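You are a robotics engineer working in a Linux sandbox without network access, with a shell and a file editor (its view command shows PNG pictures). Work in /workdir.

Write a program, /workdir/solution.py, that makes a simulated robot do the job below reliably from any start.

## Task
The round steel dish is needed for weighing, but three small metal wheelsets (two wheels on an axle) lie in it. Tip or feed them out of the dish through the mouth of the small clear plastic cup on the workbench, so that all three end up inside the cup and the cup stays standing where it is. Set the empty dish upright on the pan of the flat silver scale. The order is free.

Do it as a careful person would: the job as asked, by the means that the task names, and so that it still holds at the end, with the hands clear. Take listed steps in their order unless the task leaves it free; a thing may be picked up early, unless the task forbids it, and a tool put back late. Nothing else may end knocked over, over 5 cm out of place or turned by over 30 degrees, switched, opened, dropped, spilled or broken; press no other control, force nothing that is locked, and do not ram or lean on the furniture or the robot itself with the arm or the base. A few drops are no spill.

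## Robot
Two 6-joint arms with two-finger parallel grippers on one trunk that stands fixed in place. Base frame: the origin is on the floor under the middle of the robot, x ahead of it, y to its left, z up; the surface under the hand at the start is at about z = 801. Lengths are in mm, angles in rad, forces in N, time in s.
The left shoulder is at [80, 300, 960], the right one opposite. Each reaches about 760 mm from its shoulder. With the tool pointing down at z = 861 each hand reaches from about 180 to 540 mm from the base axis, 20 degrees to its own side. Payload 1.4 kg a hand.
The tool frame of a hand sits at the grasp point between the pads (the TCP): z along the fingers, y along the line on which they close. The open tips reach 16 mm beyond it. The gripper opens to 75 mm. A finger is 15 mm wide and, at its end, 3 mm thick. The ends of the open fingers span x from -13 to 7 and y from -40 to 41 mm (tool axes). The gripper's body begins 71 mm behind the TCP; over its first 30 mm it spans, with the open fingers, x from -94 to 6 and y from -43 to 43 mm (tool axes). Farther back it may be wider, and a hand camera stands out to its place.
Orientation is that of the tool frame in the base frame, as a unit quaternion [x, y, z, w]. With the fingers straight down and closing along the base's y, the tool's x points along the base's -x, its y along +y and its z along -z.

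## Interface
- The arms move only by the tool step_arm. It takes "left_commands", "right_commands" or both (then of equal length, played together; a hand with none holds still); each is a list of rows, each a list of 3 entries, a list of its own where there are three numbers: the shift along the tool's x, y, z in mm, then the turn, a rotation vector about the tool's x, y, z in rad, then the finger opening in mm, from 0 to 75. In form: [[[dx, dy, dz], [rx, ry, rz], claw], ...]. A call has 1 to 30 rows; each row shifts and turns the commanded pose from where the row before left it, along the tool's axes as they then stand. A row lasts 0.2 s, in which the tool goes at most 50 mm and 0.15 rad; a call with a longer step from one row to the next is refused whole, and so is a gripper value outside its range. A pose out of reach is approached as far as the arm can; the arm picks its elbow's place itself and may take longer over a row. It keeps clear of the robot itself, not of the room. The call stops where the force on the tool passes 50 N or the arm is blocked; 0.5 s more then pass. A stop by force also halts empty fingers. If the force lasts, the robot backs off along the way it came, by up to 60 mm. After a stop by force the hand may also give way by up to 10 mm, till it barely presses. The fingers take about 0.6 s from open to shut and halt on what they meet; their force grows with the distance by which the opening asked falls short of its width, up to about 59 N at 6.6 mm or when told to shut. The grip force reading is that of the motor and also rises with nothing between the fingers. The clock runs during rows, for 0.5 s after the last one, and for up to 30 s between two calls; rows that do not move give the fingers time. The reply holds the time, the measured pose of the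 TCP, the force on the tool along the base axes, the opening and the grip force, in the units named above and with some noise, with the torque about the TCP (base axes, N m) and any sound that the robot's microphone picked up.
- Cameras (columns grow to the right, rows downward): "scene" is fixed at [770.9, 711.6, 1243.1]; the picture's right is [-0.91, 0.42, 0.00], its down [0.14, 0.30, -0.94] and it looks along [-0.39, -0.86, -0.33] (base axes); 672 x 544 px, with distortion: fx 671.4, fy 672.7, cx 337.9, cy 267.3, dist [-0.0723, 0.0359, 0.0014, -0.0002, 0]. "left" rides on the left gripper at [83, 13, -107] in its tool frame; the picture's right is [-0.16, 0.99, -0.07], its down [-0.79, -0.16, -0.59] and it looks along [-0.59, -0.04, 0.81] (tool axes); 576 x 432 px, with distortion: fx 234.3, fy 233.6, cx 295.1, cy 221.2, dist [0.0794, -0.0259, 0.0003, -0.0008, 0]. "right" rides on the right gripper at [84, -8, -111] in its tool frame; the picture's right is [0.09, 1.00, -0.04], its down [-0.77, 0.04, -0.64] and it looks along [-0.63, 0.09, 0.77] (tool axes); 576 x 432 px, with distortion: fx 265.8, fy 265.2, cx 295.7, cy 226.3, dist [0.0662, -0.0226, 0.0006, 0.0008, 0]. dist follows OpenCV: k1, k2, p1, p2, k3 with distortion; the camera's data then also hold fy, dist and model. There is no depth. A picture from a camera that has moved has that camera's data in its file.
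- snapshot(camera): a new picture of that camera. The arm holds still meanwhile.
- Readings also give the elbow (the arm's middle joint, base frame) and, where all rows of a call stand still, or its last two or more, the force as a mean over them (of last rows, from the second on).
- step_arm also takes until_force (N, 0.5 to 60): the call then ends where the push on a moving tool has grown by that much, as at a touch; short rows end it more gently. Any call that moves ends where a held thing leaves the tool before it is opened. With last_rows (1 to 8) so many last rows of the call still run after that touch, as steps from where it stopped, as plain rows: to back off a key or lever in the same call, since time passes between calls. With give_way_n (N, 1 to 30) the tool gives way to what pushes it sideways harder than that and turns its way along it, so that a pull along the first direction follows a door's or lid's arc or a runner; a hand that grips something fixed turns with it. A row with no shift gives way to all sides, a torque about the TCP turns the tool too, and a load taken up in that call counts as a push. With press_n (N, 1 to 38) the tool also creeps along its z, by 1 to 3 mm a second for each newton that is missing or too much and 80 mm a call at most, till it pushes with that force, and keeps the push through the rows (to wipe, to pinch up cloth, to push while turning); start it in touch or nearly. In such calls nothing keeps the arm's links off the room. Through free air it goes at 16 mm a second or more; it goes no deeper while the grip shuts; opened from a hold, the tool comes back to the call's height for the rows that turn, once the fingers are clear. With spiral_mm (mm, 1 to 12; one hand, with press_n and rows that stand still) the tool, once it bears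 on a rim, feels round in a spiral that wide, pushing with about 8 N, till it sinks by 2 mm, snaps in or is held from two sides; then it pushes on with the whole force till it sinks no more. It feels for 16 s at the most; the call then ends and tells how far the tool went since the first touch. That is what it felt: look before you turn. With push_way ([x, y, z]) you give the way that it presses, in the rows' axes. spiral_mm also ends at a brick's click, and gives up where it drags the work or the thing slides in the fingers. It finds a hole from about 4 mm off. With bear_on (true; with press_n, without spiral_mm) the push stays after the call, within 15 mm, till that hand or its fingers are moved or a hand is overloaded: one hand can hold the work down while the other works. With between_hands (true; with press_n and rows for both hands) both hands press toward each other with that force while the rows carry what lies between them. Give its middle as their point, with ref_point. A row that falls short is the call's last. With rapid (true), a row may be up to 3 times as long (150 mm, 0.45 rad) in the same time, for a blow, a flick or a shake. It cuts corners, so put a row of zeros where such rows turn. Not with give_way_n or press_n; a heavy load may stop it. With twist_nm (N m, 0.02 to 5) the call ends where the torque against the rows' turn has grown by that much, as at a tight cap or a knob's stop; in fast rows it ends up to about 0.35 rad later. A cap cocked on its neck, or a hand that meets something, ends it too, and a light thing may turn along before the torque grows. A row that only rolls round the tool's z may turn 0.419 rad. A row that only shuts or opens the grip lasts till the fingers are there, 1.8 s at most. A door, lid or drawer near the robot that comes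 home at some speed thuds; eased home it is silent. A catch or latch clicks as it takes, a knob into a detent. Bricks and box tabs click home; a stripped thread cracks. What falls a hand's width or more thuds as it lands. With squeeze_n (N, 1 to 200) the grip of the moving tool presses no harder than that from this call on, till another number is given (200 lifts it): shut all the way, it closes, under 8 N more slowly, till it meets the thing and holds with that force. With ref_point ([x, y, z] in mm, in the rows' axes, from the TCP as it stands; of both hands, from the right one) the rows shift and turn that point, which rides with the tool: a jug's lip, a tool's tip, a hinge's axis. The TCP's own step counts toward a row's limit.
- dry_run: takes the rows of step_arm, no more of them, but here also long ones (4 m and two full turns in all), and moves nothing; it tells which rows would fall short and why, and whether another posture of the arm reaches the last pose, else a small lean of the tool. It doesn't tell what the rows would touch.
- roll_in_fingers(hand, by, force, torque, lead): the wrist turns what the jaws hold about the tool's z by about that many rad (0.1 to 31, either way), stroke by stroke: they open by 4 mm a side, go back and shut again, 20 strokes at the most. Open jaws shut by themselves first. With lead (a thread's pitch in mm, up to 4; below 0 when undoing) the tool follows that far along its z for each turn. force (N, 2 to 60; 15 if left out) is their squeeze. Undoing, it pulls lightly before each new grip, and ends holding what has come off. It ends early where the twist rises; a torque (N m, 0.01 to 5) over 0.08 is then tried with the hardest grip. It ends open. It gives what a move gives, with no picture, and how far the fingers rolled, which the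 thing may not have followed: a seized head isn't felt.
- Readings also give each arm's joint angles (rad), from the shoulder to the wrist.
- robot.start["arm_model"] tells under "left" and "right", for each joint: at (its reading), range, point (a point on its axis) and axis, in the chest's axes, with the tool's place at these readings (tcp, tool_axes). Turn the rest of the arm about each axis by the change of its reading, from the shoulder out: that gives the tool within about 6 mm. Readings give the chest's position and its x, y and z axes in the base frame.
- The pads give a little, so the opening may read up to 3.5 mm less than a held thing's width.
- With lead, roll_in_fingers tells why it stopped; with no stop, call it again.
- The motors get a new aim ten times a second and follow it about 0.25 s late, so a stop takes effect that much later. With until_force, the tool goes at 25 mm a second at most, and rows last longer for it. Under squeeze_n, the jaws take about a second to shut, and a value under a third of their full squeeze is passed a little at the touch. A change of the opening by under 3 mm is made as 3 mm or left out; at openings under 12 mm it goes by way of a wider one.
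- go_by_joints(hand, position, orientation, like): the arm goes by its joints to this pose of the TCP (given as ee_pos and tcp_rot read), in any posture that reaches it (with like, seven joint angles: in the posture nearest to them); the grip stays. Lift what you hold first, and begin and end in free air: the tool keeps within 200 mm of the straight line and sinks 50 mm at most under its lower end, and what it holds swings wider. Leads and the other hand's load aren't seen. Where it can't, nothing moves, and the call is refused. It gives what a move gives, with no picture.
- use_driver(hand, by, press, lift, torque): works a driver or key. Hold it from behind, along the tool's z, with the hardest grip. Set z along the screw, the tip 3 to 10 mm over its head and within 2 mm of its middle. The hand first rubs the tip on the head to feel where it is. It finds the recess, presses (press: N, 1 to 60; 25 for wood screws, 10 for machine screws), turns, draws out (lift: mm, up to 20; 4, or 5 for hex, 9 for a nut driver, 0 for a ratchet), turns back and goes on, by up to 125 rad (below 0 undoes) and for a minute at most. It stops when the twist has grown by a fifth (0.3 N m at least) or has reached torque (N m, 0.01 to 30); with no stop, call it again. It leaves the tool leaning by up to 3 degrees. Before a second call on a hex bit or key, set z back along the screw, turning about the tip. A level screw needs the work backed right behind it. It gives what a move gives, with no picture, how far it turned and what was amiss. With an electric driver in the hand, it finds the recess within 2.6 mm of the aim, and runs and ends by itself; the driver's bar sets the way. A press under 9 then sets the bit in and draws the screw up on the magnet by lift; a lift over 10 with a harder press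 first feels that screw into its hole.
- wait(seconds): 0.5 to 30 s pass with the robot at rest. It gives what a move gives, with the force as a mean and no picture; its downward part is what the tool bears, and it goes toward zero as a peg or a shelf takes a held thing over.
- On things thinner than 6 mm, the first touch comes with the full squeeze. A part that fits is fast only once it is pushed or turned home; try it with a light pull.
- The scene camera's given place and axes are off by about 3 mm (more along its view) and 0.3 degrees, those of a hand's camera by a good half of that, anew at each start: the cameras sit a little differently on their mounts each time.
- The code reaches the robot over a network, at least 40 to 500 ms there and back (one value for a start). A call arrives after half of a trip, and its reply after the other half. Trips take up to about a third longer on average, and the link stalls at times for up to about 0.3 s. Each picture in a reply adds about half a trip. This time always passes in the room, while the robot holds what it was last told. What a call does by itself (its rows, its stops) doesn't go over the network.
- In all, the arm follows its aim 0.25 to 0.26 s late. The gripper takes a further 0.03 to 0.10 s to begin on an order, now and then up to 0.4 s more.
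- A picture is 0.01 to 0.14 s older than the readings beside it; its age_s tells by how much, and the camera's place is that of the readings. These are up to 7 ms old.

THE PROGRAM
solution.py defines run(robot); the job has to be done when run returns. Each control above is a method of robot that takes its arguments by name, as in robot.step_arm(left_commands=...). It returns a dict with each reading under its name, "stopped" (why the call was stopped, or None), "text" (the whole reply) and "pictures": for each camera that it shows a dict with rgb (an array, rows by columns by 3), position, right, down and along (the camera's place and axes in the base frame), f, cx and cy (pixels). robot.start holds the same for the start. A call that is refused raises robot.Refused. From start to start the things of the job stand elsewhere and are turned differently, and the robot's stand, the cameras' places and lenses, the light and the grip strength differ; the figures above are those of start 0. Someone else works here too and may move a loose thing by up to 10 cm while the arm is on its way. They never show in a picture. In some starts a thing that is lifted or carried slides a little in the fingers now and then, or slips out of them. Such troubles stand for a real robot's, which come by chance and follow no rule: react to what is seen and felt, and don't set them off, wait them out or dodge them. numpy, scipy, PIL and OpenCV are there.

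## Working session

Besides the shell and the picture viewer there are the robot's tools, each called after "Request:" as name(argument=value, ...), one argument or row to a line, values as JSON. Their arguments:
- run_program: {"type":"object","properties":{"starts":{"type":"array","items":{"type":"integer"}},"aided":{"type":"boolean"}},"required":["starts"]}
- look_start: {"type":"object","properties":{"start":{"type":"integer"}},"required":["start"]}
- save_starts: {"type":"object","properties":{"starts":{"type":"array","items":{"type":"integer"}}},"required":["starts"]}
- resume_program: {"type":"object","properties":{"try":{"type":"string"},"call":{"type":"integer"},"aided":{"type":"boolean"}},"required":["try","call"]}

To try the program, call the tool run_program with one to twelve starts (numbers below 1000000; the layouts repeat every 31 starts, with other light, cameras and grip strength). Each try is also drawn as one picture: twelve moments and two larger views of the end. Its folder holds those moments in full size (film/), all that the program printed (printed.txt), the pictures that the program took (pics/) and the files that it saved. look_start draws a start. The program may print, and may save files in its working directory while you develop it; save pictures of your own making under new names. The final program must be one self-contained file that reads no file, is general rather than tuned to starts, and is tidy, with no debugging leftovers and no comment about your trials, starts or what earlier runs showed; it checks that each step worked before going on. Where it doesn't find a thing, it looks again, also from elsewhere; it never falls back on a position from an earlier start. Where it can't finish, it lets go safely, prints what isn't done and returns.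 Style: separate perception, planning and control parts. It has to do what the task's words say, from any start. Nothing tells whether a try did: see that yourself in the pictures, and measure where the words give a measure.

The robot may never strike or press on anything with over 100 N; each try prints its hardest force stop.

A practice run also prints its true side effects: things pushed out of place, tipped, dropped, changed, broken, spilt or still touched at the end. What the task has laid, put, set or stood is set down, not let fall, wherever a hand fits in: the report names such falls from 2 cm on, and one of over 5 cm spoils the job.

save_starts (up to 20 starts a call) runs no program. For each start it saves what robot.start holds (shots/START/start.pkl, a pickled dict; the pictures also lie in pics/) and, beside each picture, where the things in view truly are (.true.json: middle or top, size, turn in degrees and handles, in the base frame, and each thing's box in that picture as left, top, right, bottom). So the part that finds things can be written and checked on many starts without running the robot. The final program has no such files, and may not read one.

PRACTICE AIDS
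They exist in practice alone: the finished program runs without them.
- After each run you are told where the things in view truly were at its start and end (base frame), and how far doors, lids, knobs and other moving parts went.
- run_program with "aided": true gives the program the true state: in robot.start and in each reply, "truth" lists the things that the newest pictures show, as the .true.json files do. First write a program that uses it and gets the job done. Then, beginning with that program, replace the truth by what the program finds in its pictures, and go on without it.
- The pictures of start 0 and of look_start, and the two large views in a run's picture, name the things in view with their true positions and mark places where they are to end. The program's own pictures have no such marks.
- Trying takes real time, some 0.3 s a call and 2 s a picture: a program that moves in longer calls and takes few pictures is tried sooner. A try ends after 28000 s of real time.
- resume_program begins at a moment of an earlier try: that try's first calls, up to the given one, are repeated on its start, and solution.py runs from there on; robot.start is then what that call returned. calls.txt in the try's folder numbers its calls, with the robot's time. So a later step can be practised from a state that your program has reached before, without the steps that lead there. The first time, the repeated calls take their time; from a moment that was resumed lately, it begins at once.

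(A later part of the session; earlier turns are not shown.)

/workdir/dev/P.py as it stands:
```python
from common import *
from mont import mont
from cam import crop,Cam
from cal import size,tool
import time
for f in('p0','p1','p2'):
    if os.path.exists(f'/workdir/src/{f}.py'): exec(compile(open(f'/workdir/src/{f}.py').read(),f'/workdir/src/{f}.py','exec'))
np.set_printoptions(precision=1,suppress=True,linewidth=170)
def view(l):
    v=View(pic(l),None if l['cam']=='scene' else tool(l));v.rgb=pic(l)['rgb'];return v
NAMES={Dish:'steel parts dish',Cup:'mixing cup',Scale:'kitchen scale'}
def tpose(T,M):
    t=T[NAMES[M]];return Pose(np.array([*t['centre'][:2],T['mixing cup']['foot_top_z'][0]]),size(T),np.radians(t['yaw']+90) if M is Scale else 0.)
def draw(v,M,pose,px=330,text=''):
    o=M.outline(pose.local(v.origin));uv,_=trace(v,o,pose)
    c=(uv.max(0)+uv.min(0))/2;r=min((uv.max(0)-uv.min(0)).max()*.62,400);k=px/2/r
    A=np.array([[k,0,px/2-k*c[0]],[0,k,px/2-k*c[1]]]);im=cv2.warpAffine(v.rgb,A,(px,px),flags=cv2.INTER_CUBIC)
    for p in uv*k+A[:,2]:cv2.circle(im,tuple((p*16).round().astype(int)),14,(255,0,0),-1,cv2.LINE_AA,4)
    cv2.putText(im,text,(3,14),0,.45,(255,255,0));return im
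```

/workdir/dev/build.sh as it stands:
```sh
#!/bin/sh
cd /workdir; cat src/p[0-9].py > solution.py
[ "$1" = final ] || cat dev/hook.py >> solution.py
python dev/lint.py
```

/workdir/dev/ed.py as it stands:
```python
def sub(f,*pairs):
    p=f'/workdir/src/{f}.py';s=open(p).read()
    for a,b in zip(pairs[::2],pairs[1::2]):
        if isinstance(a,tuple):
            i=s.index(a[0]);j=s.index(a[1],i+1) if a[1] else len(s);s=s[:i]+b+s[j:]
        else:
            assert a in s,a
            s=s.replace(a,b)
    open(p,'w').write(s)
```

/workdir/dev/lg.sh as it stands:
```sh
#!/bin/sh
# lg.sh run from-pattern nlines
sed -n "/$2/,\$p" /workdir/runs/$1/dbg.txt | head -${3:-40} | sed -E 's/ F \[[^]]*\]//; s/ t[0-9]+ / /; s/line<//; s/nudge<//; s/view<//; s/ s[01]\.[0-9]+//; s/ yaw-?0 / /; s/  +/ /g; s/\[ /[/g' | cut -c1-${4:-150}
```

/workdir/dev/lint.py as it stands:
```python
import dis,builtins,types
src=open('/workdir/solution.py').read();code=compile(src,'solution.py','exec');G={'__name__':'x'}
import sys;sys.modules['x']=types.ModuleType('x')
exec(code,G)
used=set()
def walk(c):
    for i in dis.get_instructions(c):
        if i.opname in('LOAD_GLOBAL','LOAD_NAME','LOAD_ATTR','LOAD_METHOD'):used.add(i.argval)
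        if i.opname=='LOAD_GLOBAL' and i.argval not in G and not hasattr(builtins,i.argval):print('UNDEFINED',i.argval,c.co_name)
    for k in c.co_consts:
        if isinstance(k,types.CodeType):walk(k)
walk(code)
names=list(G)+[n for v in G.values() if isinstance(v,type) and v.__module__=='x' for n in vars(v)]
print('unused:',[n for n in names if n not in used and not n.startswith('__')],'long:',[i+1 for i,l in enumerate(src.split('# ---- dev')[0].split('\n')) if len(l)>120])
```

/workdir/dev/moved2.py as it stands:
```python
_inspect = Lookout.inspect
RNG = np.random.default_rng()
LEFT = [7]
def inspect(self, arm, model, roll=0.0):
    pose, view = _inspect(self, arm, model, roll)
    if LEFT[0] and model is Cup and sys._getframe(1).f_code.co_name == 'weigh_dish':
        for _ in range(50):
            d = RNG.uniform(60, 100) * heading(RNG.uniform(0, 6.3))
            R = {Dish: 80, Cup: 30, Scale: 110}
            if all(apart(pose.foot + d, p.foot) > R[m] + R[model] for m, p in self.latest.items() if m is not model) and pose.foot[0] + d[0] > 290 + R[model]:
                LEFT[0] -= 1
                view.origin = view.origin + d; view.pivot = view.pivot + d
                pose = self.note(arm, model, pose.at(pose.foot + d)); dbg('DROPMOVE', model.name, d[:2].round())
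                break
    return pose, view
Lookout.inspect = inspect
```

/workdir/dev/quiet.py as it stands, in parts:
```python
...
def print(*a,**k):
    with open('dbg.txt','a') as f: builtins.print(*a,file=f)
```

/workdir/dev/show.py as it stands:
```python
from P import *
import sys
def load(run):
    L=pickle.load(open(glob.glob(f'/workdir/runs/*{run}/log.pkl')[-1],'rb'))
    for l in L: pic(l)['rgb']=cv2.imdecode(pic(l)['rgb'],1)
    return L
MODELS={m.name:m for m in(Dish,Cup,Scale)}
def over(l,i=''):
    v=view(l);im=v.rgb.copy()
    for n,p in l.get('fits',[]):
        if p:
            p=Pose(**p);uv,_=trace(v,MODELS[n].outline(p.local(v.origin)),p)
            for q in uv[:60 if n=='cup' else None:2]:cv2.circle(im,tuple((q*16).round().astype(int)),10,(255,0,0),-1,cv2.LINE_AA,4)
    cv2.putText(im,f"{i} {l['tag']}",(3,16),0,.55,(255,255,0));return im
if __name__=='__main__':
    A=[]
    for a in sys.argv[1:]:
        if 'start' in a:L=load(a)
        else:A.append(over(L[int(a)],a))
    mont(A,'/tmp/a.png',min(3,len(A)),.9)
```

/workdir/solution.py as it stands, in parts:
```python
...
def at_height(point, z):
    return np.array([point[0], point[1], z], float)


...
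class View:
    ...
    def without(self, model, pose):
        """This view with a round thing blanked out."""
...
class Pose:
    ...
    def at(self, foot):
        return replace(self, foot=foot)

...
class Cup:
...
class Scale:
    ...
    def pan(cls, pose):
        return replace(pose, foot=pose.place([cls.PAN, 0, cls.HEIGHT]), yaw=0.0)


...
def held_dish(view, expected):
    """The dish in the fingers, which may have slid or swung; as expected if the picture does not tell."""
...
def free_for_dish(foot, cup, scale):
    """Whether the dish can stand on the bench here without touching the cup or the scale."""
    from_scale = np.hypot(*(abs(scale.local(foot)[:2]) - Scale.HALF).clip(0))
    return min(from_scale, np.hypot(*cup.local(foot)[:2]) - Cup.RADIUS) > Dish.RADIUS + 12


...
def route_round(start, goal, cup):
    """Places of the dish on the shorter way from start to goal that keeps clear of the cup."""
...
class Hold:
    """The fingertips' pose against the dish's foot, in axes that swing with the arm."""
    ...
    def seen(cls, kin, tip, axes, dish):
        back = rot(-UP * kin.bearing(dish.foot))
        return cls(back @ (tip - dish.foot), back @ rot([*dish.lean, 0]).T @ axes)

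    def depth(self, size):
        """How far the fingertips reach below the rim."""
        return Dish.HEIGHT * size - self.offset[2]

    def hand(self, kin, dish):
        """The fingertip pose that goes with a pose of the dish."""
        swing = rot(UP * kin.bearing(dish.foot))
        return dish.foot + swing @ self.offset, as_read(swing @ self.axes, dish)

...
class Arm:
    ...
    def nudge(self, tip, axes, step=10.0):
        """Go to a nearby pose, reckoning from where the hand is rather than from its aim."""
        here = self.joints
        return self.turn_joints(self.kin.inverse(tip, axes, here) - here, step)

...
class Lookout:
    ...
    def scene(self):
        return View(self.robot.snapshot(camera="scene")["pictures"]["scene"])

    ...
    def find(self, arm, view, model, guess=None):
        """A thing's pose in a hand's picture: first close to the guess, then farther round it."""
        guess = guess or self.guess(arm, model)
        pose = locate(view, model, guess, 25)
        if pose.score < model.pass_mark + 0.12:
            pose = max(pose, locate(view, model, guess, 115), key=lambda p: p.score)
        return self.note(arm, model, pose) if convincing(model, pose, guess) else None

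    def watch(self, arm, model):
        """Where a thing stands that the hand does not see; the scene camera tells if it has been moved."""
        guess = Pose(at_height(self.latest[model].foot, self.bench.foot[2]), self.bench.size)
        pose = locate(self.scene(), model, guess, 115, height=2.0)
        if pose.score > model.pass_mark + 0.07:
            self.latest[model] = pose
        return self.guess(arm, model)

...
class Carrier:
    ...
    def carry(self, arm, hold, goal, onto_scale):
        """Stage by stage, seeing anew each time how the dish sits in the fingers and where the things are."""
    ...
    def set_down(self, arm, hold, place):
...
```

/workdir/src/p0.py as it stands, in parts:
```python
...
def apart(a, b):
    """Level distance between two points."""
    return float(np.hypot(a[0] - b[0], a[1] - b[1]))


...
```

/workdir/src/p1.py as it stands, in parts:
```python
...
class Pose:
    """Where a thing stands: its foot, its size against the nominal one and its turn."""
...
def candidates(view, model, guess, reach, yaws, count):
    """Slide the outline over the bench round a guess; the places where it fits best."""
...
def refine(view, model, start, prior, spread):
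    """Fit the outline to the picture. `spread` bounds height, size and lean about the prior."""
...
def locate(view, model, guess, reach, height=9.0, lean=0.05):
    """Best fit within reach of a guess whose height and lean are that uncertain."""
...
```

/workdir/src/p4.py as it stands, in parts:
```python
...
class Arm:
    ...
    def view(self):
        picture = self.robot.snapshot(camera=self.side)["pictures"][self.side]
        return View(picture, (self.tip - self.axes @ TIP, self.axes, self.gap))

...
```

View /tmp/a.png

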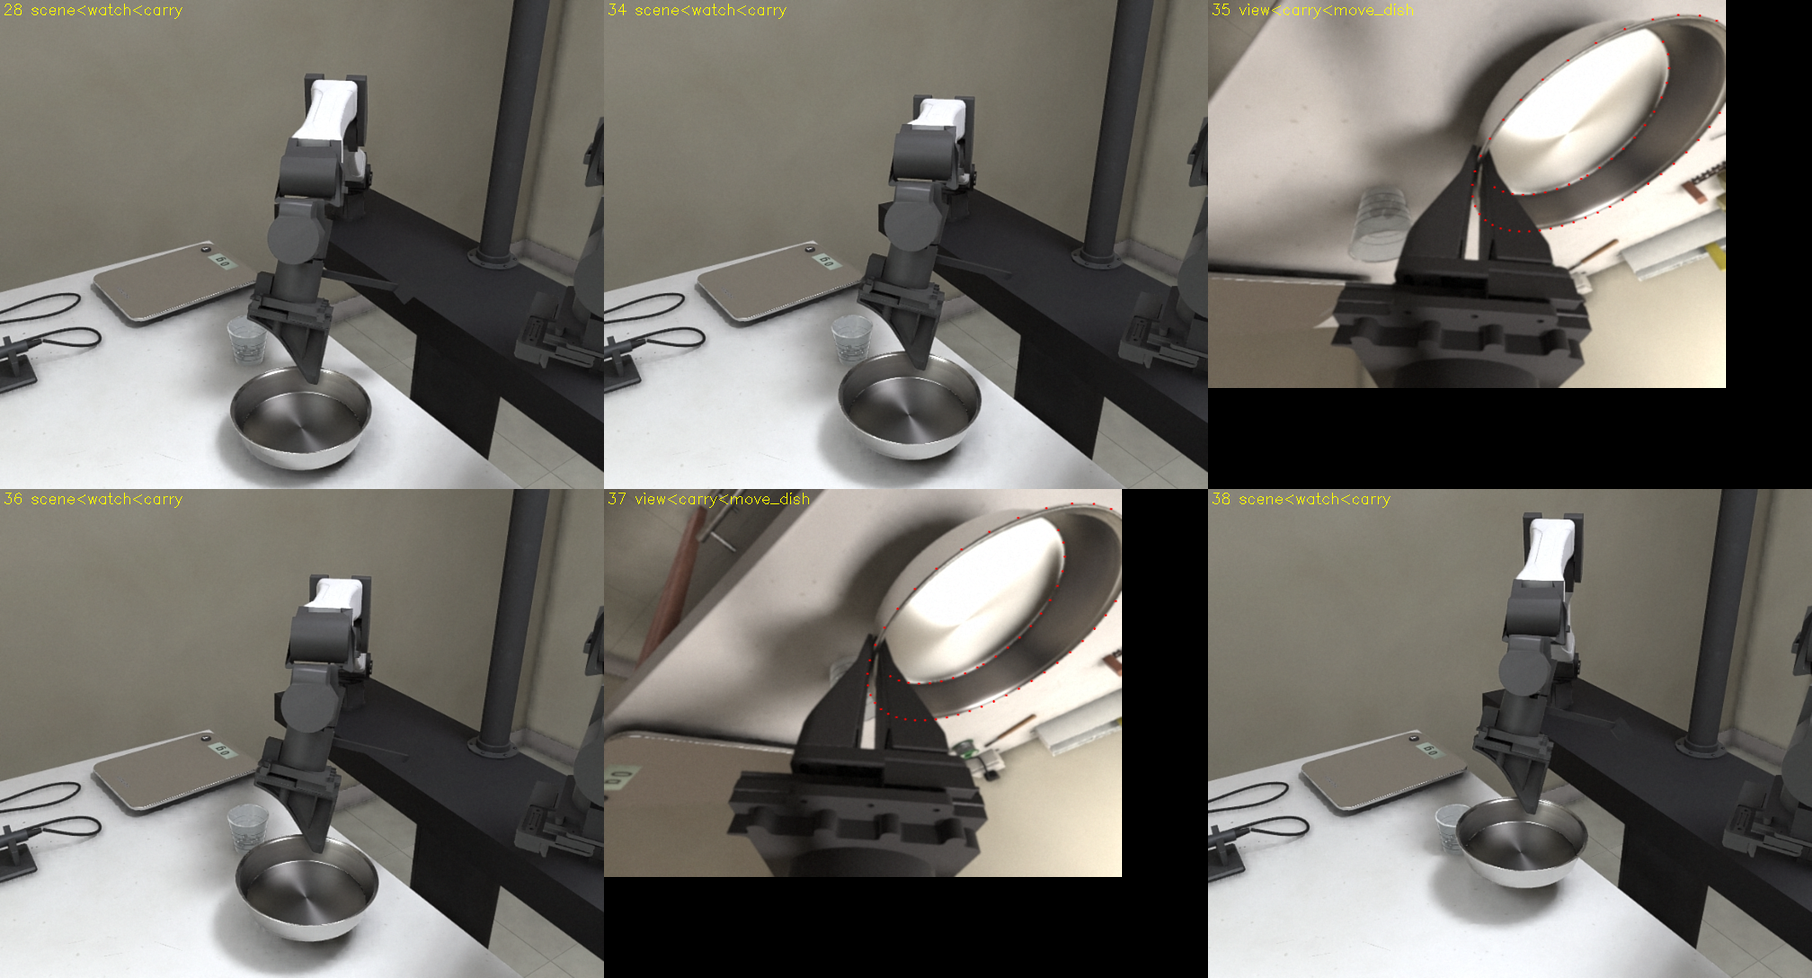

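```bash
cd /workdir/dev; cat > t22.py <<'E'
from show import *
for run in ['021_start133','021_start138','021_start141','021_start146']:
    L=load(run);out=[]
    for l in [l for l in L if 'watch' in l['tag']][:6]:
        t=[t for t in l['truth'] if t['name']=='mixing cup'][0];z=t['foot_top_z'];c=Pose(np.array([*t['centre'][:2],z[0]]),(z[1]-z[0])/51.5)
        v=view(l);a=locate(v,Cup,c,115,2.).score
        F=[refine(v,Cup,s,c,(2,1e-4,.05)) for s in candidates(v,Cup,c,150,[0.],25)]
        out.append('%.2f/%.2f'%(a,max(f.score for f in F if apart(f.foot,c.foot)>40)))
    print(run,*out)
E
python t22.py
```

```text
021_start133 0.43/0.33 0.50/0.36 0.48/0.39 0.49/0.38 0.48/0.40 0.33/0.35
021_start138 0.63/0.28 0.66/0.31 0.66/0.34 0.65/0.33 0.66/0.32 0.71/0.32
021_start141 0.63/0.33 0.65/0.32 0.64/0.30 0.65/0.27 0.42/0.42 0.55/0.41
021_start146 0.64/0.30 0.40/0.29 0.56/0.37 0.69/0.30 0.69/0.35
```

```bash
cd /workdir/dev; cat > /tmp/e.py <<'E'
from ed import sub
sub('p5',('    def watch(','    def inspect('),'''    def spot(self, model):
        """Look for a thing with the scene camera, round where it last was. False if it is not seen plainly."""
        guess = Pose(at_height(self.latest[model].foot, self.bench.foot[2]), self.bench.size)
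        pose = locate(self.scene(), model, guess, 115, height=2.0)
        plain = pose.score > model.pass_mark + 0.07
        if plain:
            self.latest[model] = pose
        return plain

''',
('    def carry(self','    def set_down('),'''    def carry(self, arm, hold, goal, onto_scale):
        """Stage by stage, seeing anew each time how the dish sits in the fingers and where the things are."""
        look = self.look
        start, bench = look.guess(arm, Dish), look.guess(arm, Cup).foot[2]
        arm.loaded, deepest, cup_seen = True, 0.0, False
        for stage in range(30):
            if not arm.holding:
                break
            view = arm.view()
            dish = held_dish(view, hold.dish(arm.tip, arm.axes, start.size))
            hold = Hold.seen(arm.kin, arm.tip, arm.axes, dish)
            view = view.without(Dish, dish)
            cup_seen = bool(look.find(arm, view, Cup)) or cup_seen or look.spot(Cup)
            if onto_scale and apart(dish.foot, goal.foot) < 130 and look.find(arm, view, Scale):
                goal = Scale.pan(look.guess(arm, Scale))
            cup, deepest = look.guess(arm, Cup), max(deepest, hold.depth(dish.size))
            if hold.depth(dish.size) < deepest / 2 and free_for_dish(dish.foot, cup, look.guess(arm, Scale)):
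                break       # it is sliding out: set it down here and take it anew
            height = goal.foot[2] + self.OVER_GOAL if cup_seen else bench + Cup.HEIGHT * cup.size + self.OVER_CUP
            if apart(dish.foot, start.foot) < 25 and dish.foot[2] < height - 12 and stage < 10:
                foot = at_height(start.foot, dish.foot[2] + 14)
            elif apart(dish.foot, goal.foot) > 12:
                foot = at_height(route_round(dish.foot, goal.foot, cup)[:7][-1], height)
            else:
                break
            arm.nudge(*hold.hand(arm.kin, goal.at(foot)), step=14)
        here = hold.dish(arm.tip, arm.axes, start.size).foot
        self.set_down(arm, hold, goal if apart(here, goal.foot) < 40 else goal.at(at_height(here, bench)))

''',
'''    CLEARANCE = 25.0
''','''    OVER_GOAL = 25.0
    OVER_CUP = 22.0     # a cup that is out of sight may have been moved, so the dish then stays above it
''')
E
PYTHONPATH=. python /tmp/e.py
./build.sh; sed 's/RNG.uniform(60, 100) \* heading(RNG.uniform(0, 6.3))/RNG.uniform(60, 100) * heading(RNG.uniform(-0.4, 0.4))/' moved2.py >> ../solution.py
```

```text
unused: ['sys'] long: []
```

Request:
run_program(
  starts=[133,153],
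  aided=true,
)

```text
start 133: the program ran to its end; ended at 245 s after 159 calls; force stops 0; side effects: none; picture: runs/022_start133/film.png
truly, at the start (base frame, mm): spare wheelset middle [476.0, 243.0, 861.0], turned -78.0 degrees; mixing cup middle [452.0, 35.0, 867.0], turned 56.0 degrees; spare wheelset middle [489.0, 184.0, 861.0], turned -78.0 degrees; spare wheelset middle [441.0, 204.0, 861.0], turned -78.0 degrees; steel parts dish middle [467.0, 210.0, 863.0], turned -78.0 degrees; kitchen scale pan top [487.0, -214.0, 859.0], turned -83.0 degrees; kitchen scale tare button middle [384.0, -287.0, 861.0], slid to -0.0 (shut 0.0, open 2.0); kitchen scale middle [468.0, -217.0, 850.0], turned -83.0 degrees; soldering iron cord middle [741.0, -209.0, 845.0]; soldering iron middle [807.0, -84.0, 880.0], turned 3.0 degrees
truly, at the end (base frame, mm): spare wheelset middle [456.0, 42.0, 850.0], turned 57.0 degrees; mixing cup middle [452.0, 35.0, 867.0], turned 56.0 degrees; spare wheelset middle [452.0, 26.0, 850.0], turned 91.0 degrees; spare wheelset middle [447.0, 35.0, 850.0], turned -97.0 degrees; steel parts dish middle [490.0, -215.0, 882.0], turned -124.0 degrees; kitchen scale pan top [487.0, -214.0, 859.0], turned -83.0 degrees; kitchen scale tare button middle [384.0, -287.0, 861.0], slid to -0.0 (shut 0.0, open 2.0); kitchen scale middle [468.0, -217.0, 850.0], turned -83.0 degrees
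truly, parts that move: kitchen scale tare button slides from 0 (shut) to 2 (open) mm: -0 at the start, -0 to -0 on the way, -0 at the end; rear truck turns from 0 (shut) to 4 (open) degrees: 0 at the start, 0 to 0 on the way, 0 at the end; motor flywheel turns from 0 (shut) to 360 (open) degrees: -0 at the start, -0 to -0 on the way, -0 at the end; orange motor lead turns from 0 (shut) to 40 (open) degrees: 0 at the start, 0 to 0 on the way, 0 at the end; top pedestal drawer slides from 0 (shut) to 489 (open) mm: 0 at the start, 0 to 0 on the way, 0 at the end; wire harness turns from -100 (shut) to 0 (open) degrees: -0 at the start, -0 to -0 on the way, -0 at the end; harness socket turns from -25 (shut) to 90 (open) degrees: -25 at the start, -25 to -25 on the way, -25 at the end; front truck turns from 0 (shut) to 4 (open) degrees: -0 at the start, -0 to -0 on the way, -0 at the end

start 153: the program ran to its end; ended at 269 s after 147 calls; force stops 0; side effects: none; picture: runs/022_start153/film.png
truly, at the start (base frame, mm): spare wheelset middle [453.0, 216.0, 830.0], turned -67.0 degrees; mixing cup middle [529.0, -52.0, 836.0], turned 58.0 degrees; spare wheelset middle [475.0, 162.0, 830.0], turned -67.0 degrees; spare wheelset middle [425.0, 173.0, 830.0], turned -67.0 degrees; steel parts dish middle [449.0, 183.0, 832.0], turned -67.0 degrees; kitchen scale pan top [466.0, -239.0, 829.0], turned -81.0 degrees; kitchen scale tare button middle [368.0, -314.0, 830.0], slid to -0.0 (shut 0.0, open 2.0); kitchen scale middle [448.0, -242.0, 819.0], turned -81.0 degrees; steel probe middle [601.0, 490.0, 813.0], turned -35.0 degrees; soldering iron cord middle [710.0, -199.0, 814.0]; sound decoder middle [705.0, 495.0, 872.0], turned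 -72.0 degrees; motor flywheel middle [704.0, 497.0, 856.0], turned to 0.0 degrees (shut 0.0, open 360.0); locomotive chassis middle [706.0, 492.0, 851.0], turned -72.0 degrees; wire harness middle [693.0, 539.0, 889.0], turned to -0.0 degrees (shut -100.0, open 0.0); harness socket middle [691.0, 545.0, 903.0], turned to -25.0 degrees (shut -25.0, open 90.0); front truck middle [683.0, 561.0, 838.0], turned to -0.0 degrees (shut 0.0, open 4.0)
truly, at the end (base frame, mm): spare wheelset middle [529.0, -57.0, 820.0], turned -97.0 degrees; mixing cup middle [528.0, -52.0, 836.0], turned 58.0 degrees; spare wheelset middle [532.0, -43.0, 820.0], turned -110.0 degrees; spare wheelset middle [528.0, -56.0, 821.0], turned -17.0 degrees; steel parts dish middle [473.0, -244.0, 851.0], turned -109.0 degrees; kitchen scale pan top [466.0, -239.0, 829.0], turned -81.0 degrees; kitchen scale tare button middle [368.0, -314.0, 830.0], slid to -0.0 (shut 0.0, open 2.0); kitchen scale middle [448.0, -242.0, 819.0], turned -81.0 degrees; steel probe middle [601.0, 490.0, 813.0], turned -35.0 degrees
truly, parts that move: kitchen scale tare button slides from 0 (shut) to 2 (open) mm: -0 at the start, -0 to -0 on the way, -0 at the end; motor flywheel turns from 0 (shut) to 360 (open) degrees: 0 at the start, 0 to 0 on the way, 0 at the end; wire harness turns from -100 (shut) to 0 (open) degrees: -0 at the start, -0 to -0 on the way, -0 at the end; harness socket turns from -25 (shut) to 90 (open) degrees: -25 at the start, -25 to -25 on the way, -25 at the end; front truck turns from 0 (shut) to 4 (open) degrees: -0 at the start, -0 to -0 on the way, -0 at the end; rear coupler turns from 0 (shut) to 18 (open) degrees: -0 at the start, -0 to -0 on the way, -0 at the end; rear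 truck turns from 0 (shut) to 4 (open) degrees: 0 at the start, 0 to 0 on the way, 0 at the end; rear truck trailing wheelset turns from 0 (shut) to 360 (open) degrees: 0 at the start, 0 to 0 on the way, 0 at the end
```

```bash
cd /workdir; dev/lg.sh 022_start133 'DROPMOVE' 150 175 | sed -E 's/w\[[^]]*\](\^[0-9]+)? //g; s/scale\[.*//; s/turn_joints<//' | grep -E 'PIC.*right.*carry|find cup \[|DROP|watch cup \[' | tail -11; dev/build.sh
```

```text
PIC 35 right c129 carry<move_dish cup[452,35,867] dish[466,206,894]^1 
PIC 36 right c131 carry<move_dish cup[452,35,867] dish[518,156,902]^1 
find cup [450.2 31.7 841.6] lean[1.8 1.7] sc0.71
PIC 37 right c133 carry<move_dish cup[452,35,867] dish[560,102,893]^1 
find cup [451.9 32.8 841.7] lean[2.6 2.2] sc0.80
PIC 38 right c135 carry<move_dish cup[452,35,867] dish[582,41,906]^1 
find cup [453.6 32.9 840.2] lean[1.7 0.7] sc0.58
PIC 39 right c137 carry<move_dish cup[452,35,867] dish[566,-26,905]^1 
PIC 40 right c139 carry<move_dish cup[452,35,867] dish[542,-93,904]^1 
PIC 41 right c141 carry<move_dish cup[452,35,867] dish[516,-155,907] 
PIC 42 right c143 carry<move_dish cup[452,35,867] dish[491,-217,908]^2 
unused: ['sys'] long: []
```

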